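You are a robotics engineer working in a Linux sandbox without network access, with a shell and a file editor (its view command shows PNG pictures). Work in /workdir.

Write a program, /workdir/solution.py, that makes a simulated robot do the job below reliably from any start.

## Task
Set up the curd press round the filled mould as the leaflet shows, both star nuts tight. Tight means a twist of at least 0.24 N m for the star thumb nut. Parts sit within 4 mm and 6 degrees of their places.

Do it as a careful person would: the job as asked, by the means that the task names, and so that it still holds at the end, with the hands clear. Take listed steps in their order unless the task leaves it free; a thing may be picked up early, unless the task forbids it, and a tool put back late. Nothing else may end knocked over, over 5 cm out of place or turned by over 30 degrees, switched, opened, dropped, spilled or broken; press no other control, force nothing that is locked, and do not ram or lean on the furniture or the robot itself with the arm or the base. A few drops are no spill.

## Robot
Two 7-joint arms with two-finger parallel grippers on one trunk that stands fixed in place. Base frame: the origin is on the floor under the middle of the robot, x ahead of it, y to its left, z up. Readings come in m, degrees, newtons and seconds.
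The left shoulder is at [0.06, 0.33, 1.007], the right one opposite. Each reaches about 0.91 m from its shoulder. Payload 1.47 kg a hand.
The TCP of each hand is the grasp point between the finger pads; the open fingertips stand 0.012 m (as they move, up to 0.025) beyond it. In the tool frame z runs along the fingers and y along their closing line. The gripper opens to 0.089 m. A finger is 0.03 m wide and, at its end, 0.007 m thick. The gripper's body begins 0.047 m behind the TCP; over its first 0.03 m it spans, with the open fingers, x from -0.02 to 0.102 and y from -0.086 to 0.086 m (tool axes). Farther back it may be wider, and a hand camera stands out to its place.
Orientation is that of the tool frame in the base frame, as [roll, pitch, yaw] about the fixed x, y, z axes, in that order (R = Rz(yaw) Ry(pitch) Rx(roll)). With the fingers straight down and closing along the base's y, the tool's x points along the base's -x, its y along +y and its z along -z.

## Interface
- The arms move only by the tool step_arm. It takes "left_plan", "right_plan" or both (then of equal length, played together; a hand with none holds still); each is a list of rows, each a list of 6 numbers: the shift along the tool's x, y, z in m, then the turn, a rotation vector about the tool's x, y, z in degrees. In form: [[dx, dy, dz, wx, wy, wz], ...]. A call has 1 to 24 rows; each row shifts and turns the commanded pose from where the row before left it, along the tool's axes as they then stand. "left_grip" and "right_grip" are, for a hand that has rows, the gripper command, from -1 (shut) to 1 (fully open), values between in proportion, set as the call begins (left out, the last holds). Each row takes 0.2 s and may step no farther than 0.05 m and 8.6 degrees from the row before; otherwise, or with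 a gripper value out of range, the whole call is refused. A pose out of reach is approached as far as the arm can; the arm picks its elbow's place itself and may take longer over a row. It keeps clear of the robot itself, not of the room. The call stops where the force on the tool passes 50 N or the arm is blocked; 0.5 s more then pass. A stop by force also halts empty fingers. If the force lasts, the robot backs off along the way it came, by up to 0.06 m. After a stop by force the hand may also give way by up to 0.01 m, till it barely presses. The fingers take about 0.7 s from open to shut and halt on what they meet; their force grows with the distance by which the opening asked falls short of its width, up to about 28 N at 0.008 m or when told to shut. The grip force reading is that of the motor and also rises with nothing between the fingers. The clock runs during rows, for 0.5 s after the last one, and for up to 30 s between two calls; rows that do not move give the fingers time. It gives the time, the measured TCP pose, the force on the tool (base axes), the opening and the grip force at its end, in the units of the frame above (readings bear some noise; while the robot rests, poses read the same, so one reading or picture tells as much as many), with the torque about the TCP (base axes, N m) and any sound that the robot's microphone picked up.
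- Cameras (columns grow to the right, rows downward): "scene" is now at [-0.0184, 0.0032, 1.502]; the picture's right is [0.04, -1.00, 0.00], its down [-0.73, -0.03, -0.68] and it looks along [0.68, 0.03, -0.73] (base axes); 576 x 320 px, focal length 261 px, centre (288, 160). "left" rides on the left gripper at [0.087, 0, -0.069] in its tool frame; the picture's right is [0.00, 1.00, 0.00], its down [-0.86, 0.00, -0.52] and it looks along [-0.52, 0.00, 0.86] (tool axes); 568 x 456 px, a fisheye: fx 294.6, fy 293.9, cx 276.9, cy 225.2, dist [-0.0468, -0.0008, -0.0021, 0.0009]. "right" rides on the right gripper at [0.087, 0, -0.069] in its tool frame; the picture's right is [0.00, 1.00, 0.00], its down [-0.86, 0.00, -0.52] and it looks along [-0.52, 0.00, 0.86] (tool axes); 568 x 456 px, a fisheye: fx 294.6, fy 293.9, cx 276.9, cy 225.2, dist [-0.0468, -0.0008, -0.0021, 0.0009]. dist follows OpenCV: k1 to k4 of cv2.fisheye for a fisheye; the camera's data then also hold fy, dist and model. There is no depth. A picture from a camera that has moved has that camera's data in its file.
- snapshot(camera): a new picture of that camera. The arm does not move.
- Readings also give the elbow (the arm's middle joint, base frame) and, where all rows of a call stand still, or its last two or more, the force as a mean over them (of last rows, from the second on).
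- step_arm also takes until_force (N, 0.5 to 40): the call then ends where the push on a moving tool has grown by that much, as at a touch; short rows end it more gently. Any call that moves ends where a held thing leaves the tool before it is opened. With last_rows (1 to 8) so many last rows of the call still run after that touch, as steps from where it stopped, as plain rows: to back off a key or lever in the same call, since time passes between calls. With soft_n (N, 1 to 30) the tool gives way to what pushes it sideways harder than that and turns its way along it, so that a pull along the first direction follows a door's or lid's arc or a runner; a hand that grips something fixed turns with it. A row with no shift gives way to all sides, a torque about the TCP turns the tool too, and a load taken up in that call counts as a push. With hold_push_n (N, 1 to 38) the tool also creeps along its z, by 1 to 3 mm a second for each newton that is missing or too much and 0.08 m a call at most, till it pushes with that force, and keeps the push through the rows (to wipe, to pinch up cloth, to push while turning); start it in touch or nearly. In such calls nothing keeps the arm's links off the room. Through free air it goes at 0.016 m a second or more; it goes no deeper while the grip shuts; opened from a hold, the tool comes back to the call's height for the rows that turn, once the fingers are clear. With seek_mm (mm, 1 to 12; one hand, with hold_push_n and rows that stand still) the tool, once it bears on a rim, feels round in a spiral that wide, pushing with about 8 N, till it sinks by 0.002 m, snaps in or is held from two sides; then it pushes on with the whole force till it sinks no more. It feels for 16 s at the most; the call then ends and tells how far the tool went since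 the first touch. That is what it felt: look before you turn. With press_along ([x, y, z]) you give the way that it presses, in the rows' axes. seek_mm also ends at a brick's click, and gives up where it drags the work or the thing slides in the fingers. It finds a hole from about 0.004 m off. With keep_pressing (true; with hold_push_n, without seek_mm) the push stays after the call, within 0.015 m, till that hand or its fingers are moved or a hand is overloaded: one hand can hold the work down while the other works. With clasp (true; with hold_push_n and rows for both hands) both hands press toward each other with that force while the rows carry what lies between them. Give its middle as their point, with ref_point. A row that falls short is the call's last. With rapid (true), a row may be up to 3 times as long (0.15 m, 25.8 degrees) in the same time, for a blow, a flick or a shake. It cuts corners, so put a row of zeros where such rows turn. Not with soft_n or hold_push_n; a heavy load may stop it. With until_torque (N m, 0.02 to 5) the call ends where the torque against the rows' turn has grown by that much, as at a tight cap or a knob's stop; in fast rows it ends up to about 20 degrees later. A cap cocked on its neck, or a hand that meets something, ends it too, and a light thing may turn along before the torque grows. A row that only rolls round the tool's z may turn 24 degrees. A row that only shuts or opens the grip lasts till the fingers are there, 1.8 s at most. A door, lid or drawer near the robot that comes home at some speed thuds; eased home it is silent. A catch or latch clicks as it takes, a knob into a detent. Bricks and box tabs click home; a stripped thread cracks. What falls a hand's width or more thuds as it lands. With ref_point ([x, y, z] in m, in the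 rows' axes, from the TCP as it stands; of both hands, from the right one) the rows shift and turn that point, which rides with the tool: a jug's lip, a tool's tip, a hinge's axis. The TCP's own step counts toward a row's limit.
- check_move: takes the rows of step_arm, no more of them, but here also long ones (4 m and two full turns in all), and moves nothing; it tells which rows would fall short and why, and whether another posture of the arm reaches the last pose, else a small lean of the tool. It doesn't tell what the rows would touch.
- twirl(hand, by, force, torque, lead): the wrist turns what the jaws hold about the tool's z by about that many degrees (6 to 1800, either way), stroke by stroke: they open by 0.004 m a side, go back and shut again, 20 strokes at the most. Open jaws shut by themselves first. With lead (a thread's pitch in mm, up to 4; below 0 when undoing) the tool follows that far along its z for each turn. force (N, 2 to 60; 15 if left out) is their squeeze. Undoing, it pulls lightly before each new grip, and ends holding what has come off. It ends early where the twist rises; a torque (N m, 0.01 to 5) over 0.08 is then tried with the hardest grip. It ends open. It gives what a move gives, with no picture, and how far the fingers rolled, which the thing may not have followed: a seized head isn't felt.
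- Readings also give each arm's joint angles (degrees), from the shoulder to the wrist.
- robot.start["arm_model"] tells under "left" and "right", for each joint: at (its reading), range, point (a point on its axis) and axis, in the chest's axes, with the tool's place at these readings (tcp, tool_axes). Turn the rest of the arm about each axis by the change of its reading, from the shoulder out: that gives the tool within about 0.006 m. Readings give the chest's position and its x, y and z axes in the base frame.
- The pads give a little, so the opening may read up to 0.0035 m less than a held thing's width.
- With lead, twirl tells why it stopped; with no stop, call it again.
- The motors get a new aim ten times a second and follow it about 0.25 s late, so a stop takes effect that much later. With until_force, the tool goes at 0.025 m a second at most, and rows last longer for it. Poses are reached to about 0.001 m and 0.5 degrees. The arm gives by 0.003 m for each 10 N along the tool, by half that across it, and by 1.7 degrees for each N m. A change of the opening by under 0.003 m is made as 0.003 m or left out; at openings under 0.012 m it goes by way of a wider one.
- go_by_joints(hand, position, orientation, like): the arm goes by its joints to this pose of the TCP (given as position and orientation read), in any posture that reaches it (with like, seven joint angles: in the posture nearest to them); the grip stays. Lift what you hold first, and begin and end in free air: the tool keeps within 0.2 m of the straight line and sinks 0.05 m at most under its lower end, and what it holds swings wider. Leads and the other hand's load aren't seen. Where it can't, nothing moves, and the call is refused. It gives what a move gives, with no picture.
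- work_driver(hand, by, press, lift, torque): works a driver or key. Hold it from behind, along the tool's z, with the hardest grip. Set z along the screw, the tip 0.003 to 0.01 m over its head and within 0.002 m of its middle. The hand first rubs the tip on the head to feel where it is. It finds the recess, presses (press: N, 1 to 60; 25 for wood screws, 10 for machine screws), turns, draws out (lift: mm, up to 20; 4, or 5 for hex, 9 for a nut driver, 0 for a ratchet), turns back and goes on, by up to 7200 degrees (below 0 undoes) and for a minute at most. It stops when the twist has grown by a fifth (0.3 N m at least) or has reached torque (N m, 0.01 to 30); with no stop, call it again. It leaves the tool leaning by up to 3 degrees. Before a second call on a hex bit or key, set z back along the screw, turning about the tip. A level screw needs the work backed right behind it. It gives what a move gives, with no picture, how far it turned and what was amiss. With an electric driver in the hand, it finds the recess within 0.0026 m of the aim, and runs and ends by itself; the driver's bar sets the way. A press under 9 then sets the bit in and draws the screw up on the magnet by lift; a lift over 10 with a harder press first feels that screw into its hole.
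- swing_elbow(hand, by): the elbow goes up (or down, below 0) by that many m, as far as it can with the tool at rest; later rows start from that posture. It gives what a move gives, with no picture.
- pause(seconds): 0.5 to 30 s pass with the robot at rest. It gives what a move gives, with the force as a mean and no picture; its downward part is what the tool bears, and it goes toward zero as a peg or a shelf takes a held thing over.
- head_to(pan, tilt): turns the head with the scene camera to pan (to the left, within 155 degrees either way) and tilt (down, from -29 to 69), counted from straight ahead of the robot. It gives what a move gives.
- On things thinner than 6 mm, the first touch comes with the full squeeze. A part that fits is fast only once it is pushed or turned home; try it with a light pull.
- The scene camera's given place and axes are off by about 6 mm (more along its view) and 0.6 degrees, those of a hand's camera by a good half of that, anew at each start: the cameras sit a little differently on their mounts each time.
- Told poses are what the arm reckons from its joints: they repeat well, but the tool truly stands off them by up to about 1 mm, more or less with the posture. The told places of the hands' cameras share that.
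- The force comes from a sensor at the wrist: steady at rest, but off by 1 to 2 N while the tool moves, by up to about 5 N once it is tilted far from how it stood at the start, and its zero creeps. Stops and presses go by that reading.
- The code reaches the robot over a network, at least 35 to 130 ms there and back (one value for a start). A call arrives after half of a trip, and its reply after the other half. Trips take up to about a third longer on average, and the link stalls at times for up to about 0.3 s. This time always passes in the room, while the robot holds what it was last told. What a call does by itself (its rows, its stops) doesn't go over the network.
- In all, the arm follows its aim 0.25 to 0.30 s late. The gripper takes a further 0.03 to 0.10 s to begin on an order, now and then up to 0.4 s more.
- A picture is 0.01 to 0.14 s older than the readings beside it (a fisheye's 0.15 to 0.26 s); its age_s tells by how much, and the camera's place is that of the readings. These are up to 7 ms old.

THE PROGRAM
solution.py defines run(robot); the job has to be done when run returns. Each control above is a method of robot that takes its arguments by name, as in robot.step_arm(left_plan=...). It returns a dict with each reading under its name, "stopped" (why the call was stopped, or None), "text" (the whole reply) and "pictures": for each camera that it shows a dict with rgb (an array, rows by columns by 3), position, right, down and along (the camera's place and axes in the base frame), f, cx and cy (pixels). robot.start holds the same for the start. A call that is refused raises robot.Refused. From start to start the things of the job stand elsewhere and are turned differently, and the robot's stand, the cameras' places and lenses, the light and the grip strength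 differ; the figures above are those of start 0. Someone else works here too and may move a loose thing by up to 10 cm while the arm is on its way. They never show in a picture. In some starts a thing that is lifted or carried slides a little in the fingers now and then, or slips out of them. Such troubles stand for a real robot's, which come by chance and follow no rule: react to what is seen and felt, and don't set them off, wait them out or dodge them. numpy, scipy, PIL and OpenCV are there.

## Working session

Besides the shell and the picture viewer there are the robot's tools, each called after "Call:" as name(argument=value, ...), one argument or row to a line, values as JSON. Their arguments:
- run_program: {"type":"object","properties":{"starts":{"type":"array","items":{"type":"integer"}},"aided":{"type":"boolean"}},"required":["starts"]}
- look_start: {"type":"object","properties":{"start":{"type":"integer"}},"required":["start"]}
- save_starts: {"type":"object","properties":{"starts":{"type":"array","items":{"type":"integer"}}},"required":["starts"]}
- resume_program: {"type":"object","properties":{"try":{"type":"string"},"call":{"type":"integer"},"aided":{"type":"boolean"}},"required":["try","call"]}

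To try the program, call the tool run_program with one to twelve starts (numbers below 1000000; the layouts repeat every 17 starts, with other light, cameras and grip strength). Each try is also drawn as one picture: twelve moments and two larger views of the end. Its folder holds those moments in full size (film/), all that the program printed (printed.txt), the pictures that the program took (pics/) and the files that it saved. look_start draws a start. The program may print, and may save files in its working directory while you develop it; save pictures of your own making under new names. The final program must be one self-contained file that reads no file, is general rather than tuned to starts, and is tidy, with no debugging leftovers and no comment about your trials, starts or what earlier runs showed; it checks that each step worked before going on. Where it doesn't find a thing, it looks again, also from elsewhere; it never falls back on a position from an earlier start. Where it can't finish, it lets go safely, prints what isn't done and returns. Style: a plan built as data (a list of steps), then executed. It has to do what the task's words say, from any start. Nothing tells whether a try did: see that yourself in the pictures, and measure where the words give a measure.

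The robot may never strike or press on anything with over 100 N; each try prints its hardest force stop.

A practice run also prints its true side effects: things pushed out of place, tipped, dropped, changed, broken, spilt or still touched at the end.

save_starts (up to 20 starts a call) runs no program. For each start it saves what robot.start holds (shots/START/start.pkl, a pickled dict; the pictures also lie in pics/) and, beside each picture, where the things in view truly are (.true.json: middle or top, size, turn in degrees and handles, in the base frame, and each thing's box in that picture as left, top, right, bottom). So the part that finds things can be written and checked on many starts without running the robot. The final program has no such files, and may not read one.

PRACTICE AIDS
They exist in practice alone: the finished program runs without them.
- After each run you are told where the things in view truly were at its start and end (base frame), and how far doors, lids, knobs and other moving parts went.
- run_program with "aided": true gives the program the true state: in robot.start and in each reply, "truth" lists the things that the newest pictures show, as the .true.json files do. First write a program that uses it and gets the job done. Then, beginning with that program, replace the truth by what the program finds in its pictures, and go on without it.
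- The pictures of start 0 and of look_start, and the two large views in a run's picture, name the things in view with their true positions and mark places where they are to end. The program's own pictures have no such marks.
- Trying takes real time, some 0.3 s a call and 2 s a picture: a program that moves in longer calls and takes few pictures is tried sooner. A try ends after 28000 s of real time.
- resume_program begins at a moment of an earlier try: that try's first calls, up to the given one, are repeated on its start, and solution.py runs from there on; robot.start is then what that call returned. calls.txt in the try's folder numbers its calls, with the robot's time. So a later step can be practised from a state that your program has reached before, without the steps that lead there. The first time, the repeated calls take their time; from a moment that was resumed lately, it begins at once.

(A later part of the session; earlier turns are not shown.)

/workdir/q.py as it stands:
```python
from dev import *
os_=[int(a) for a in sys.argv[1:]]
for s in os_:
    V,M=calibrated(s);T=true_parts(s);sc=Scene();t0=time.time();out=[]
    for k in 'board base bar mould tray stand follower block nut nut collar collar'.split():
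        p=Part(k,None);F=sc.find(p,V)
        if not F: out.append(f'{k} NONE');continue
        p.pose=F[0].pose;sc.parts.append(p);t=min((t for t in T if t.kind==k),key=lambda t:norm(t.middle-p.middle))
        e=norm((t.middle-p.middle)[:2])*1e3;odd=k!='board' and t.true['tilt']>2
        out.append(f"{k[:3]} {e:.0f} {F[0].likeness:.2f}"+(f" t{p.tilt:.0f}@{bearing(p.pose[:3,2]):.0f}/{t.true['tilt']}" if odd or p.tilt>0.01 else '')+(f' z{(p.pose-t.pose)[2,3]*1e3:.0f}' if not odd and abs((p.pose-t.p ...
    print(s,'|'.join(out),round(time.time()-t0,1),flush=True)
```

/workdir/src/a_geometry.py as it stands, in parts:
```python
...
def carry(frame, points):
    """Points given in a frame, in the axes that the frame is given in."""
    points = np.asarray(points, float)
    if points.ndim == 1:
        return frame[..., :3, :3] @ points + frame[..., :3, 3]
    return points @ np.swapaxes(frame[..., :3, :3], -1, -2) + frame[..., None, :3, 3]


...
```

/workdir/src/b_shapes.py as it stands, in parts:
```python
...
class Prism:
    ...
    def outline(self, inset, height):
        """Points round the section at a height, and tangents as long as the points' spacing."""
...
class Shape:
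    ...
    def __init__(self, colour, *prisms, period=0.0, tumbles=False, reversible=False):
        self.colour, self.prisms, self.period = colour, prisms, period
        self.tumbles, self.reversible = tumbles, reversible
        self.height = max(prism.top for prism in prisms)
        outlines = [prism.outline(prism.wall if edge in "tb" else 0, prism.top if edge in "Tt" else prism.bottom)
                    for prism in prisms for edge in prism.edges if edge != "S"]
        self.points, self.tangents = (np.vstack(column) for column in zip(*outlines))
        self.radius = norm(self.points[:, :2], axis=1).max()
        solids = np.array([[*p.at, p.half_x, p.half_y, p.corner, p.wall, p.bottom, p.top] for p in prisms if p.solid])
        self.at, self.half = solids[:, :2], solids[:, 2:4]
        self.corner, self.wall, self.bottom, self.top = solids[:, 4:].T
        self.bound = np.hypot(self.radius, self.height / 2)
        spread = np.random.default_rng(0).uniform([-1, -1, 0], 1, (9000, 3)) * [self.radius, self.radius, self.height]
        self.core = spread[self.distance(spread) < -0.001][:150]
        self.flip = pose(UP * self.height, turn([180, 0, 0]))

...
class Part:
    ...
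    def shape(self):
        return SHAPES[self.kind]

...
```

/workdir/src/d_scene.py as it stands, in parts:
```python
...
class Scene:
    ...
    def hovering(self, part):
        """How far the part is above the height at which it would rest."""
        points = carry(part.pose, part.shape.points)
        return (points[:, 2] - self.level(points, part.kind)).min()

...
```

```bash
cd /workdir && python3 - <<'E'
p='src/b_shapes.py';s=open(p).read()
s=s.replace('''        self.radius = norm(self.points[:, :2], axis=1).max()
''','''        self.rims = np.vstack([prism.outline(0, height)[0] for prism in prisms for height in (prism.bottom, prism.top)])
        self.radius = norm(self.rims[:, :2], axis=1).max()
''')
open(p,'w').write(s)
p='src/d_scene.py';s=open(p).read()
s=s.replace('''        points = carry(part.pose, part.shape.points)
        return (points''','''        points = carry(part.pose, part.shape.rims)
        return (points''')
open(p,'w').write(s)
E
export OMP_NUM_THREADS=1 OPENBLAS_NUM_THREADS=1; python3 q.py 0 1 2 3 4 5 6 7 8 > o1.txt 2>&1 & python3 q.py 9 10 11 12 13 14 15 16 > o2.txt 2>&1; wait; cat o1.txt o2.txt
```

```text
0 boa 1 0.58|bas 2 0.58|bar 1 0.81|mou 2 0.77|tra 2 0.77 t2@45/0 z-2|sta 2 0.81|fol 1 0.84|blo 1 0.78|nut 0 0.75|nut 1 0.70|col 0 0.64|col 1 0.54 4.6
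1 boa 2 0.43|bas 1 0.64|bar 1 0.82|mou 1 0.76|tra 2 0.79|sta 2 0.86|fol 2 0.83|blo 2 0.75|nut 1 0.77|nut 1 0.75|col 1 0.60|col 2 0.59 4.4
2 boa 1 0.52|bas 1 0.59|bar 2 0.86|mou 1 0.83|tra 1 0.77|sta 43 0.32 t75@-73/13|fol 2 0.84|blo 2 0.79|nut 1 0.74|nut 2 0.60 t6@42/16|col 1 0.62|col 1 0.58 5.9
3 boa 3 0.47|bas 1 0.59|bar 2 0.84|mou 1 0.81|tra 4 0.74|sta 2 0.67 t3@32/12|fol 2 0.81|blo 2 0.60 t0@0/22|nut 2 0.70|nut 2 0.66|col 2 0.61|col 3 0.55 4.5
4 boa 2 0.48|bas 1 0.62|bar 2 0.79|mou 1 0.79|tra 2 0.72 t2@26/0 z-2|sta 1 0.82|fol 2 0.81|blo 2 0.73|nut 2 0.72|nut 2 0.71|col 2 0.66|col 2 0.65 4.8
5 boa 3 0.53|bas 1 0.50|bar 2 0.85|mou 2 0.81|tra 2 0.81|stand NONE|fol 2 0.83|blo 2 0.80|nut 2 0.73|nut 2 0.67|col 3 0.57|col 3 0.55 4.7
6 boa 3 0.51|bas 0 0.63|bar 1 0.88|mou 1 0.80|tra 2 0.76|sta 1 0.83|fol 1 0.83|blo 1 0.77|nut 1 0.71|nut 2 0.65 t12@-94/15|col 2 0.64|col 2 0.59 4.6
7 boa 2 0.52|bas 2 0.62|bar 2 0.85|mou 0 0.82|tra 1 0.79|sta 42 0.35 t77@-108/12|fol 2 0.85|blo 2 0.80|nut 3 0.74|nut 308 0.42 t66@-16/0 z4|col 3 0.54|col 6 0.43 t52@-73/39 12.2
8 boa 3 0.44|bas 1 0.61|bar 2 0.81|mou 1 0.73|tra 2 0.74|sta 1 0.82|fol 2 0.84|blo 2 0.77|nut 3 0.78|nut 2 0.76|col 3 0.63|col 3 0.62 4.8
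9 boa 1 0.48|bas 0 0.60|bar 1 0.87|mou 1 0.80|tra 1 0.76 t2@15/0 z-2|sta 1 0.86|fol 1 0.83|blo 2 0.51 t0@0/90|nut 1 0.70|nut 1 0.70|col 1 0.61|col 1 0.60 4.8
10 boa 2 0.52|bas 1 0.65|bar 1 0.82|mou 2 0.82|tra 2 0.74|sta 2 0.82|fol 2 0.83|blo 2 0.75|nut 2 0.74|nut 2 0.72|col 2 0.64|col 2 0.62 4.6
11 boa 3 0.55|bas 2 0.54|bar 2 0.81|mou 2 0.80|tra 2 0.75|sta 2 0.85|fol 3 0.81|blo 2 0.59 t9@148/90|nut 2 0.75|nut 1 0.62 t6@72/16|col 3 0.60|col 2 0.58 4.7
12 boa 2 0.47|bas 4 0.55|bar 4 0.86|mou 1 0.81|tra 1 0.79|sta 39 0.33 t76@-91/11|fol 5 0.83|blo 4 0.79|nut 5 0.72|nut 4 0.70|col 5 0.56|col 5 0.45 t55@-87/90 7.1
13 boa 1 0.44|bas 1 0.59|bar 1 0.84|mou 2 0.83|tra 5 0.70|sta 3 0.82|fol 2 0.84|blo 2 0.80|nut 1 0.76|nut 1 0.72|col 1 0.65|col 2 0.63 5.3
14 boa 2 0.46|bas 1 0.69|bar 1 0.88|mou 0 0.81|tra 2 0.73|sta 1 0.82|fol 1 0.84|blo 1 0.82|nut 1 0.76|nut 1 0.74|col 0 0.82|col 1 0.65 4.7
15 boa 4 0.51|bas 1 0.61|bar 1 0.86|mou 3 0.83|tra 3 0.77|stand NONE|fol 1 0.85|blo 1 0.83|nut 1 0.77|nut 1 0.76|col 1 0.59|col 1 0.59 5.0
16 boa 2 0.51|bas 1 0.67|bar 1 0.77|mou 1 0.72|tra 2 0.77|sta 1 0.88|fol 2 0.85|blo 2 0.70|nut 1 0.78|nut 1 0.70|col 2 0.57|col 2 0.55 4.7
```

```bash
cd /workdir && ls && wc -l src/*.py && cat src/a_geometry.py src/b_shapes.py
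```

```text
cal
cam0.py
col.pkl
dev.py
kin.py
lib0.py
lib1.py
mont.py
o1.txt
o2.txt
pics
plot.py
q.py
runs
shots
solution.py
src
start0
t.py
t2.py
truth.py
v
  101 src/a_geometry.py
  191 src/b_shapes.py
  278 src/c_vision.py
  162 src/d_scene.py
  732 total
"""Sets up the curd press round the filled mould and tightens both star nuts.

The parts are found by fitting their outlines to the hand cameras' pictures. For each part a grasp
is sought that reaches, and keeps clear of everything, both where it lies and where it goes.
Lengths are in m and angles in degrees; a pose is a 4 x 4 matrix in the base frame.
"""
import copy
import itertools
from dataclasses import dataclass
from functools import cached_property

import cv2
import numpy as np
from scipy.sparse.csgraph import dijkstra
from scipy.spatial.transform import Rotation

# ---------------------------------------------------------------- geometry

UP = np.array([0.0, 0.0, 1.0])
norm = np.linalg.norm


class Trouble(Exception):
    """A move or a look did not work out; the step may be tried again."""


def turn(vector):
    return Rotation.from_rotvec(np.array(vector, float), degrees=True).as_matrix()


def turn_of(matrix):
    return Rotation.from_matrix(matrix[..., :3, :3]).as_rotvec(degrees=True)


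def wrap(angle):
    return (angle + 180) % 360 - 180


def toward(angle):
    angle = np.radians(angle)
    return np.stack([np.cos(angle), np.sin(angle), 0 * angle], -1)


def bearing(vector):
    return np.degrees(np.arctan2(vector[..., 1], vector[..., 0]))


def angle_between(a, b):
    return np.degrees(np.arctan2(norm(np.cross(a, b), axis=-1), (a * b).sum(-1)))


def pose(position=(0, 0, 0), axes=np.eye(3)):
    position = np.asarray(position, float)
    result = np.zeros(np.broadcast_shapes(position.shape[:-1], axes.shape[:-2]) + (4, 4))
    result[..., :3, :3], result[..., :3, 3], result[..., 3, 3] = axes, position, 1
    return result


def upright(position, yaw=0.0):
    return pose(position, turn(np.multiply.outer(yaw, UP)))


def shifted(frame, shift):
    return pose(frame[..., :3, 3] + shift, frame[..., :3, :3])


def turned(frame, vector, pivot):
    axes = turn(vector)
    return pose(pivot - axes @ pivot, axes) @ frame


def inverse(frame):
    return np.linalg.inv(frame)


def carry(frame, points):
    """Points given in a frame, in the axes that the frame is given in."""
    points = np.asarray(points, float)
    if points.ndim == 1:
        return frame[..., :3, :3] @ points + frame[..., :3, 3]
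    return points @ np.swapaxes(frame[..., :3, :3], -1, -2) + frame[..., None, :3, 3]


def lattice(xs, ys, z):
    return np.stack(np.broadcast_arrays(xs[:, None], ys, z), -1)


def tool_at(station):
    """The tool's pose at a station: x, y, z, the heading of the camera's side, tilt toward it and roll."""
    station = np.asarray(station, float)
    angles = (station[..., 3:] * [1, -1, 1] + [0, 0, 180]).reshape(-1, 3)
    axes = Rotation.from_euler("ZYX", angles, degrees=True).as_matrix()
    return pose(station[..., :3], axes.reshape(station.shape[:-1] + (3, 3)))


def station_of(tool):
    tilt = np.degrees(np.arcsin(np.clip(tool[..., 2, 0], -1, 1)))
    roll = np.degrees(np.arctan2(-tool[..., 2, 1], -tool[..., 2, 2]))
    return np.concatenate([tool[..., :3, 3], np.stack([bearing(tool[..., :3, 0]), tilt, roll], -1)], -1)


# ---------------------------------------------------------------- shapes

TABLE_TOP = 0.75
BOARD_TOP = 0.761
ROD_OFFSET, ROD_TOP = 0.1, 0.186
FULL_OPENING = 0.089


@dataclass(frozen=True)
class Prism:
    """An upright prism with a rounded rectangle as its section, hollow if it has a wall.

    The letters of edges name those that show in pictures: T and B the outer top and bottom,
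    t and b the inner top and bottom, S the sides.
    """
    half_x: float
    half_y: float
    bottom: float
    top: float
    edges: str = "TBS"
    corner: float = 0.0
    wall: float = 1.0
    at: tuple = (0.0, 0.0)
    lobes: float = 0.0
    solid: bool = True

    def outline(self, inset, height):
        """Points round the section at a height, and tangents as long as the points' spacing."""
        corner = max(self.corner - inset, 0)
        half = np.array([self.half_x - inset, self.half_y - inset, 0])
        points, tangents = [], []
        for side in range(4):
            out, along = toward(90 * side), toward(90 * side + 90)
            straight = abs(half @ along) - corner
            count = int(round(2 * straight / max(0.004, half.max() / 20)))
            steps = straight * (2 * np.arange(count) + 1 - count) / max(count, 1)
            points.append(out * abs(half @ out) + np.outer(steps, along))
            tangents.append(np.tile(along * 2 * straight / max(count, 1), (count, 1)))
            count = 14 if self.lobes else int(np.ceil(min(14, 2 + corner / 0.0028))) * (corner > 0)
            angles = 90 * (side + (np.arange(count) + 0.5) / max(count, 1))
            wave = np.radians(7 * angles)[:, None]
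            radius = corner + self.lobes * (np.cos(wave) - 1)
            tangent = radius * toward(angles + 90) - 7 * self.lobes * np.sin(wave) * toward(angles)
            points.append((half - corner) * (out + along) + radius * toward(angles))
            tangents.append(tangent * np.pi / 2 / max(count, 1))
        return np.vstack(points) + [*self.at, height], np.vstack(tangents)


def disc(radius, bottom, top, edges="TBS", **more):
    return Prism(radius, radius, bottom, top, edges, corner=radius, **more)


def mirrored(x, y):
    return sorted({(i * x, j * y) for i in (-1, 1) for j in (-1, 1)})


class Shape:
    """Prisms in a part's own frame, whose origin is in the middle of its underside.

    It looks the same after a turn by period (0: by any angle). One that tumbles may be met in any
    attitude; one that is reversible serves either way up.
    """

    def __init__(self, colour, *prisms, period=0.0, tumbles=False, reversible=False):
        self.colour, self.prisms, self.period = colour, prisms, period
        self.tumbles, self.reversible = tumbles, reversible
        self.height = max(prism.top for prism in prisms)
        outlines = [prism.outline(prism.wall if edge in "tb" else 0, prism.top if edge in "Tt" else prism.bottom)
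                    for prism in prisms for edge in prism.edges if edge != "S"]
        self.points, self.tangents = (np.vstack(column) for column in zip(*outlines))
        self.rims = np.vstack([prism.outline(0, height)[0] for prism in prisms for height in (prism.bottom, prism.top)])
        self.radius = norm(self.rims[:, :2], axis=1).max()
        solids = np.array([[*p.at, p.half_x, p.half_y, p.corner, p.wall, p.bottom, p.top] for p in prisms if p.solid])
        self.at, self.half = solids[:, :2], solids[:, 2:4]
        self.corner, self.wall, self.bottom, self.top = solids[:, 4:].T
        self.bound = np.hypot(self.radius, self.height / 2)
        spread = np.random.default_rng(0).uniform([-1, -1, 0], 1, (9000, 3)) * [self.radius, self.radius, self.height]
        self.core = spread[self.distance(spread) < -0.001][:150]
        self.flip = pose(UP * self.height, turn([180, 0, 0]))

    def section(self, offset, prism=slice(None)):
        """Signed distance from the outside of each prism's section, or of one."""
        corner = self.corner[prism]
        x, y = (np.abs(offset[..., i]) - self.half[prism, i] + corner for i in (0, 1))
        return np.hypot(np.maximum(x, 0), np.maximum(y, 0)) + np.minimum(np.maximum(x, y), 0) - corner

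    def distance(self, points):
        across = self.section(points[..., None, :2] - self.at)
        across = np.maximum(across, -across - self.wall)
        along = np.maximum(self.bottom - points[..., 2:], points[..., 2:] - self.top)
        outside = np.hypot(np.maximum(across, 0), np.maximum(along, 0))
        return (outside + np.minimum(np.maximum(across, along), 0)).min(-1)

    def hides(self, points, eye, slack=0.0003):
        """Which points have some of this shape between them and the eye."""
        ray = eye - points
        rise = np.where(np.abs(ray[:, 2:]) < 1e-9, 1e-9, ray[:, 2:])
        low, high = (self.bottom + slack - points[:, 2:]) / rise, (self.top - slack - points[:, 2:]) / rise
        first, last = np.maximum(np.minimum(low, high), 0), np.minimum(np.maximum(low, high), 1)
        offset, run = points[:, None, :2] - self.at, ray[:, None, :2]
        nearest = -(offset * run / self.half ** 2).sum(-1) / ((run / self.half) ** 2).sum(-1).clip(1e-12)
        a, b, c = (self.section(offset + run * t[..., None]) for t in (first, last, np.clip(nearest, first, last)))
        enters, meets_wall = np.minimum(np.minimum(a, b), c) < -slack, np.maximum(a, b) > slack - self.wall
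        return ((first < last) & enters & meets_wall).any(1)

    def edges(self, eye):
        """All edge points and tangents, with the sides of round prisms as seen from the eye."""
        points, tangents = [self.points], [self.tangents]
        for prism in self.prisms:
            offset = eye - [*prism.at, eye[2]]
            if "S" in prism.edges and prism.corner == prism.half_x and norm(offset) > 1.2 * prism.corner:
                angles = bearing(offset) + np.degrees(np.arccos(prism.corner / norm(offset))) * np.array([-1, 1])
                heights = np.linspace(prism.bottom, prism.top, int(min(20, 3 + (prism.top - prism.bottom) / 0.003)))[1:-1]
                side = prism.corner * toward(angles)[:, None] + [*prism.at, 0] + np.outer(heights, UP)
                points.append(side.reshape(-1, 3))
                tangents.append(np.tile(UP * (heights[0] - prism.bottom), (2 * len(heights), 1)))
        return np.vstack(points), np.vstack(tangents)


SHAPES = {
    "board": Shape("buff", Prism(0.165, 0.395, 0, 0.011, "T"),
                   *[Prism(0.005, 0.026, 0.011, 0.023, "", at=(x, -0.209)) for x in (-0.095, 0.025)],
                   *[disc(0.0035, 0.011, 0.021, "", at=(-0.135, y)) for y in (-0.28, -0.35)], period=180),
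    "base": Shape("red wood", Prism(0.1243, 0.0794, 0, 0.028, "T"),
                  *[disc(0.004, 0.028, ROD_TOP, "TS", at=at) for at in mirrored(ROD_OFFSET, 0)],
                  *[disc(0.007, 0.028, 0.034, "T", at=at) for at in mirrored(ROD_OFFSET, 0)],
                  *[disc(0.003, 0.028, 0.036, "T", at=at) for at in mirrored(0.076, 0.035) + mirrored(0.04, 0.066)],
                  period=180),
    "tray": Shape("white", Prism(0.0697, 0.0597, 0, 0.016, "TBt", corner=0.005, wall=0.0027),
                  Prism(0.067, 0.057, 0, 0.004, ""),
                  *[disc(0.0023, 0.004, 0.013, "T", at=at) for at in mirrored(0.038, 0.038)], period=180),
    "stand": Shape("green", disc(0.0495, 0, 0.022, "TBtS", wall=0.0055), disc(0.044, 0, 0.0075, "T"), tumbles=True),
    "mould": Shape("white", disc(0.0425, 0, 0.065, "TBtS", wall=0.003), disc(0.0395, 0, 0.0435, "T")),
    "follower": Shape("blue", disc(0.038, 0, 0.01), disc(0.0107, 0.01, 0.034), tumbles=True),
    "block": Shape("pale wood", disc(0.0208, 0, 0.028, "BbS", wall=0.008), disc(0.0208, 0.028, 0.042, "TS"), tumbles=True),
    "bar": Shape("pale wood", Prism(0.12, 0.016, 0, 0.018, "TB"),
                 *[disc(0.0053, 0, 0.018, "T", at=at, solid=False) for at in mirrored(ROD_OFFSET, 0)],
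                 period=180, reversible=True),
    "collar": Shape("brass", disc(0.009, 0, 0.014, "TBtbS", wall=0.0042), tumbles=True, reversible=True),
    "nut": Shape("black", disc(0.009, 0, 0.006, "B"), disc(0.0173, 0.006, 0.018, ""),
                 disc(0.0185, 0.006, 0.018, "TB", lobes=0.0012, solid=False),
                 disc(0.004, 0, 0.018, "TB", solid=False), period=360 / 7, tumbles=True),
}


@dataclass(eq=False)
class Part:
    kind: str
    pose: np.ndarray
    seated: bool = False

    @property
    def shape(self):
        return SHAPES[self.kind]

    @property
    def middle(self):
        return carry(self.pose, UP * self.shape.height / 2)

    @property
    def tilt(self):
        return angle_between(self.pose[:3, 2], UP)

    def distance(self, points):
        return self.shape.distance(carry(inverse(self.pose), points))


def finger_reach(opening):
    """How far the fingertips stand beyond the TCP."""
    return np.sqrt(0.0567 ** 2 - ((opening - 0.0165) / 2) ** 2) - 0.0313


def finger_balls(opening):
    """The fingers, their links and the gripper's front as balls (x, y, z, radius) in the tool frame."""
    half, tip = opening / 2, finger_reach(opening)
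    knuckle = np.array([0, 0.043 + 0.37 * opening, -0.043 - 0.2 * opening - 1.8 * opening ** 2, 0.011])
    root = np.array([0, half + 0.008, tip - 0.05, 0.012])
    side = [(x, half + 0.0035, tip - back, 0.0035) for x in np.linspace(-0.0115, 0.0115, 5) for back in (0.0035, 0.009)]
    side += [(x, half + 0.0035, tip - back, 0.0035) for x in (-0.0115, 0.0115) for back in (0.016, 0.023, 0.03, 0.037)]
    side += [(x, half + 0.0065, tip - back, 0.0065) for x in (-0.004, 0.004) for back in (0.016, 0.025, 0.034)]
    side += [root, (root + knuckle) / 2, knuckle, (0, 0.03, -0.07, 0.023)]
    side += [(x, y, -0.057, 0.01) for x in (-0.013, 0.013) for y in (0.008, 0.024, 0.04)]
    return np.vstack([side, np.array(side) * [1, -1, 1, 1]])


BODY_BALLS = np.array([(0, 0, -0.07, 0.023), (0, 0.022, -0.1, 0.03), (0, -0.022, -0.1, 0.03),
                       (0, 0.012, -0.135, 0.037), (0, -0.012, -0.135, 0.037), (0, 0, -0.18, 0.042), (0, 0, -0.24, 0.047),
                       (0.089, 0, -0.083, 0.021), (0.066, 0, -0.104, 0.01), (0.048, 0, -0.116, 0.01),
                       *[(-0.043, y, z, 0.015) for y in (-0.011, 0.011) for z in (-0.093, -0.112)]])
```

```bash
cd /workdir && cat src/c_vision.py
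```

```text
# ---------------------------------------------------------------- pictures and outline fitting

# Mean and spread of log(red / green), log(green / blue) and log brightness, measured from the board's own.
COLOURS = {
    "buff": [((0, 0, -0.05), (0.04, 0.04, 0.15))],
    "red wood": [((0.22, 0.04, -0.3), (0.11, 0.08, 0.3))],
    "pale wood": [((-0.05, 0.01, 0.3), (0.05, 0.04, 0.12)), ((0.01, 0.11, 0.08), (0.04, 0.05, 0.13)),
                  ((0.11, 0.22, -0.17), (0.05, 0.04, 0.15))],
    "brass": [((0.04, 0.38, -0.2), (0.08, 0.11, 0.3)), ((0.18, 0.68, -0.95), (0.1, 0.18, 0.35))],
    "green": [((-0.35, 0.08, -0.1), (0.09, 0.09, 0.3))],
    "blue": [((-0.47, -0.47, -0.05), (0.13, 0.11, 0.3))],
    "black": [((-0.11, -0.22, -1.1), (0.08, 0.09, 0.35))],
    "white": [((-0.13, -0.21, 0.3), (0.04, 0.07, 0.25))],
}

# How far a fit may be expected to shift (x, y, z) and turn (about x, y, z) a part.
LEVEL = (0.01, 0.01, 0, 0, 0, 5)
FREE = (0.01, 0.01, 0.004, 10, 10, 10)


def shades(rgb):
    red, green, blue = np.moveaxis(np.log(rgb + 8), -1, 0)
    return np.stack([red - green, green - blue, (red + green + blue) / 3], -1)


def sample(image, pixels):
    return cv2.remap(image, pixels.astype(np.float32), None, cv2.INTER_LINEAR, borderMode=cv2.BORDER_REPLICATE)


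def contrast(slope):
    return slope ** 2 / (slope ** 2 + 6 ** 2)


class View:
    """A hand camera's picture, with the camera's pose put right by the correction of its mount."""

    def __init__(self, picture, tool, opening, mount):
        u, _, v = np.linalg.svd(np.array([picture["right"], picture["down"], picture["along"]], float).T)
        self.told, self.tool, self.opening = pose(picture["position"], u @ v), tool, opening
        self.camera = self.told @ mount
        self.focal = np.array([picture["f"], picture["fy"]])
        self.centre = np.array([picture["cx"], picture["cy"]])
        self.lens = np.r_[picture["dist"][::-1], 1]
        self.image = cv2.GaussianBlur(picture["rgb"].astype(np.float32), (0, 0), 0.7)
        self.board_shade = None

    @property
    def eye(self):
        return self.camera[:3, 3]

    @cached_property
    def grain(self):
        """The edges' strength and doubled direction at each pixel."""
        gx, gy = (cv2.Sobel(self.image, -1, i, 1 - i) / 8 for i in (1, 0))
        tensor = np.dstack([(gx * gx - gy * gy).sum(2), 2 * (gx * gy).sum(2)])
        size = norm(tensor, axis=2, keepdims=True) + 1e-6
        return tensor / size * contrast(np.sqrt(size))

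    @cached_property
    def colours(self):
        """For each colour, how likely each pixel is to have it."""
        picture = shades(self.image) - self.board_shade
        odds = {name: sum(np.exp(-(((picture - mean) / spread) ** 2).sum(2) / 2) / np.sqrt(spread.prod())
                          for mean, spread in np.float32(variants)) for name, variants in COLOURS.items()}
        total = sum(odds.values()) + 1e-4
        return {name: share / total for name, share in odds.items()}

    @cached_property
    def free(self):
        """The pixels that the hand leaves free."""
        rows, columns = np.indices(self.image.shape[:2])
        mask = self.frames(np.dstack([columns, rows])).astype(np.float32)
        balls = finger_balls(self.opening)
        centres = carry(self.tool, balls[:, :3])
        for pixel, size in zip(self.project(centres), (balls[:, 3] + 0.003) / norm(centres - self.eye, axis=1)):
            cv2.circle(mask, [int(value) for value in pixel], int(1.1 * size * self.focal[0]), 0, -1)
        return mask

    def balance(self, points, former):
        """Takes the commonest light shade at the points as the board's, or the former one if few of them show."""
        pixels = self.project(points)[None]
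        samples = shades(sample(self.image, pixels)[sample(self.free, pixels) > 0.5])
        self.board_shade = former
        if len(samples) > 60:
            alike = norm(samples[:, None, :2] - samples[::5, :2], axis=2) < 0.04
            lightness = np.exp(2 * np.minimum(samples[:, 2], np.percentile(samples[:, 2], 65)))
            self.board_shade = np.median(samples[alike[:, (lightness @ alike).argmax()]], 0)
        return self.board_shade

    def project(self, points):
        local = (points - self.eye) @ self.camera[:3, :3]
        off_axis = np.hypot(local[..., 0], local[..., 1]) + 1e-12
        angle = np.arctan2(off_axis, local[..., 2])
        scale = angle * np.polyval(self.lens, angle ** 2) / off_axis
        return local[..., :2] * scale[..., None] * self.focal + self.centre

    def frames(self, pixels):
        inside = (pixels > 5) & (pixels < [self.image.shape[1] - 6, self.centre[1] + 0.5 * self.focal[1]])
        return inside.all(-1) & (norm(pixels - self.centre, axis=-1) < 0.95 * self.focal[0])

    def sees(self, points, parts):
        """Which points are in the picture and hidden neither by the hand nor by a part."""
        seen = self.frames(self.project(points))
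        balls, ray = finger_balls(self.opening), points - self.eye
        centres, length = carry(self.tool, balls[:, :3]) - self.eye, norm(ray, axis=1, keepdims=True)
        along = ray @ centres.T / length
        passes = (centres ** 2).sum(1) - along ** 2 < (balls[:, 3] + 0.0015) ** 2
        seen &= ~(passes & (along < length + 0.002)).any(1)
        for part in parts:
            back = inverse(part.pose)
            seen &= ~part.shape.hides(carry(back, points), carry(back, self.eye))
        return seen

    def screens(self, part, others):
        """The parts that may stand between the eye and a part."""
        ray = self.eye - part.middle
        for other in others:
            offset = other.middle - part.middle
            gap = norm(offset - ray * np.clip(offset @ ray / (ray @ ray), 0, 1))
            if other is not part and gap < part.shape.bound + other.shape.bound:
                yield other

    def outline(self, part, others):
        """The points and tangents of the part's visible edges."""
        points, tangents = part.shape.edges(carry(inverse(part.pose), self.eye))
        points, tangents = carry(part.pose, points), tangents @ part.pose[:3, :3].T
        seen = self.sees(points, [part, *self.screens(part, others)])
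        return points[seen], tangents[seen]

    def trace(self, points, tangents):
        """Pixels of edge points, the edges' normals and lengths there, and how the pixels move with the points."""
        pixels = self.project(points)
        flow = (self.project(points[:, None] + 1e-5 * np.eye(3)) - pixels[:, None]) / 1e-5
        along = np.einsum("ni,nij->nj", tangents, flow)
        lengths = norm(along, axis=1).clip(1e-9)
        return pixels, along[:, ::-1] * [1, -1] / lengths[:, None], lengths, flow

    def agreement(self, pixels, normals):
        """How much of an edge with that normal the picture has at each pixel, from -1 to 1."""
        spot = np.clip(np.rint(pixels).astype(int), 0, np.array(self.image.shape[1::-1]) - 1)
        grain = self.grain[spot[..., 1], spot[..., 0]]
        return grain[..., 0] * (normals[:, 0] ** 2 - normals[:, 1] ** 2) + grain[..., 1] * 2 * normals.prod(1)

    def nearest_edges(self, pixels, normals, reach):
        """Distance along each normal to the likeliest edge within reach, and that edge's weight."""
        steps = np.arange(-2 * reach - 2, 2 * reach + 3) / 2
        line = pixels[:, None] + steps[:, None] * normals[:, None]
        aside = 0.8 * normals[:, None, ::-1] * [1, -1]
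        slope = norm(np.gradient(sample(self.image, line + aside) + sample(self.image, line - aside), axis=1), axis=2)
        before, here, after = slope[:, :-2], slope[:, 1:-1], slope[:, 2:]
        worth = ((here >= before) & (here > after)) * np.sqrt(here) * np.exp(-(steps[1:-1] / reach) ** 2)
        best = np.arange(len(pixels)), worth.argmax(1)
        fine = (before - after)[best] / np.minimum((before - 2 * here + after)[best], -1e-6) / 4
        return steps[1:-1][best[1]] + fine.clip(-0.5, 0.5), contrast(here[best]) * (worth[best] > 0)

    def equations(self, points, tangents, pivot, reach):
        """Weighted linear equations for the shift, and the turn about pivot, that put the points on edges."""
        if not len(points):
            return np.zeros((0, 7))
        pixels, normals, lengths, flow = self.trace(points, tangents)
        miss, weight = self.nearest_edges(pixels, normals, reach)
        pull = np.einsum("nij,nj->ni", flow, normals)
        weight = np.sqrt(weight * np.minimum(lengths / 4, 1) / (1 + (3 * miss / reach) ** 2))
        return np.c_[pull, np.radians(np.cross(points - pivot, pull)), miss] * weight[:, None]


def solve(equations, moved, freedom):
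    """The least squares step, given how far the unknowns have moved already and how far they may."""
    a, b = equations[:, :-1] * freedom, equations[:, -1]
    return freedom * np.linalg.solve(a.T @ a + np.eye(len(freedom)), a.T @ b - moved / np.maximum(freedom, 1e-12))


def nudged(frame, step, pivot):
    return shifted(turned(frame, step[3:], pivot), step[:3])


def match(part, views, others):
    """How well the part's outline agrees with the pictures (0 to 1), and for how many pixels it runs there."""
    total, length = 0, 15
    for view in views:
        pixels, normals, lengths, _ = view.trace(*view.outline(part, others))
        total, length = total + view.agreement(pixels, normals) @ lengths, length + lengths.sum()
    return total / length, length


def sweep(part, views, others, reach, turns=((0, 0, 0),), plane=np.eye(3)[:2], stride=1.3):
    """Moves the part to the best of all shifts in a plane, within reach, and of the given turns about its middle."""
    step = min(norm(view.eye - part.middle) / view.focal[0] for view in views) * stride
    line = np.arange(-int(reach / step), int(reach / step) + 1) * step
    shifts = lattice(line, line, 0).reshape(-1, 3)[:, :2] @ plane
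    shifts = shifts[norm(shifts, axis=1) <= reach]
    best = -np.inf, part.pose
    for vector in turns:
        trial = Part(part.kind, turned(part.pose, vector, part.middle))
        total, length = -norm(shifts, axis=1), 15
        for view in views:
            points, tangents = view.outline(trial, [other for other in others if other is not part])
            every = 1 + len(points) // 120
            pixels, normals, lengths, flow = view.trace(points[::every], tangents[::every] * every)
            total += view.agreement(pixels + np.tensordot(shifts, flow, (1, 1)), normals) @ lengths
            length += lengths.sum()
        if total.max() / length > best[0]:
            best = total.max() / length, shifted(trial.pose, shifts[total.argmax()])
    part.pose = best[1]
    return best[0]


def spins(part):
    """The turns about its own axis that a search for a roughly known part has to try."""
    period = part.shape.period
    return np.outer({0: [0], 180: np.arange(-3, 4, 1.5)}.get(period, np.arange(6) * period / 6), part.pose[:3, 2])


def fit(parts, views, others, freedom, reaches=(4, 3, 3, 2, 2)):
    """Refines the pose of parts that move as one."""
    moved, freedom = np.zeros(6), np.array(freedom)
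    for reach in reaches:
        pivot = parts[0].middle
        equations = [view.equations(*view.outline(part, others), pivot, reach) for view in views for part in parts]
        step = solve(np.vstack(equations), moved, freedom)
        for part in parts:
            part.pose = nudged(part.pose, step, pivot)
        moved += step


def finger_outline(view):
    """Points and tangents of the open fingers' outline as their own camera sees it."""
    half, tip = view.opening / 2, finger_reach(view.opening)
    lines = [((0.015, half + 0.007, tip - 0.006), (0.015, half + 0.007, tip - 0.03), 16),
             ((0.0135, half + 0.003, tip - 0.0008), (0.0135, half + 0.006, tip - 0.0008), 4),
             ((0.009, half, tip - 0.001), (-0.009, half, tip - 0.001), 12),
             ((-0.014, half, tip - 0.006), (-0.014, half, tip - 0.028), 12)]
    points = np.vstack([np.linspace(*line) for line in lines])
    tangents = np.vstack([np.tile(np.subtract(b, a) / n, (n, 1)) for a, b, n in lines])
    points, tangents = (np.vstack([rows, rows * [1, -1, 1]]) for rows in (points, tangents))
    return carry(view.tool, points), tangents @ view.tool[:3, :3].T


def spot_fingers(views):
    """A view that shows the dark fingers clearly, with the camera shifted so that they are where it shows them."""
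    clear = copy.copy(views[0])
    clear.image = np.max([view.image for view in views], 0)
    points, tangents = finger_outline(clear)
    across, along = np.arange(-0.012, 0.0121, 0.0008), np.arange(-0.018, 0.0181, 0.0012)
    shifts = np.array(list(itertools.product(across, across, along))) @ clear.camera[:3, :3].T
    normals = clear.trace(points, tangents)[1]
    scores = [clear.agreement(clear.project(points - chunk[:, None]), normals).mean(1) for chunk in np.array_split(shifts, 30)]
    clear.camera = shifted(clear.camera, shifts[np.concatenate(scores).argmax()])
    return clear


def calibrate(fingers, views, parts):
    """The correction of a camera's mount that fits its pictures to the fingers and to parts that lie level."""
    parts = [copy.copy(part) for part in parts]
    mount = inverse(fingers.told) @ fingers.camera
    freedom = np.r_[0.01, 0.01, 0.01, [0.5 if parts else 0.1] * 2, 0.4, np.tile(LEVEL, len(parts))]
    moved = np.zeros(len(freedom))
    for reach in (4, 4, 3, 3, 2, 2):
        blocks = []
        for view, index in [(fingers, -1), *itertools.product(views, range(len(parts)))]:
            view.camera = view.told @ mount
            outline = finger_outline(view) if index < 0 else view.outline(parts[index], parts)
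            rows = view.equations(*outline, view.eye, reach) * (3 if index < 0 else 1)
            block = np.zeros((len(rows), len(freedom) + 1))
            block[:, :6], block[:, -1] = -rows[:, :6] @ np.kron(np.eye(2), view.camera[:3, :3]), rows[:, 6]
            if index >= 0:
                rows[:, 3:6] += np.radians(np.cross(view.eye - parts[index].middle, rows[:, :3]))
                block[:, 6 * index + 6:6 * index + 12] = rows[:, :6]
            blocks.append(block)
        step = solve(np.vstack(blocks), moved, freedom)
        mount, moved = mount @ pose(step[:3], turn(step[3:6])), moved + step
        for part, own in zip(parts, step[6:].reshape(-1, 6)):
            part.pose = nudged(part.pose, own, part.middle)
    for view in (fingers, *views):
        view.camera = view.told @ mount
    return mount
```

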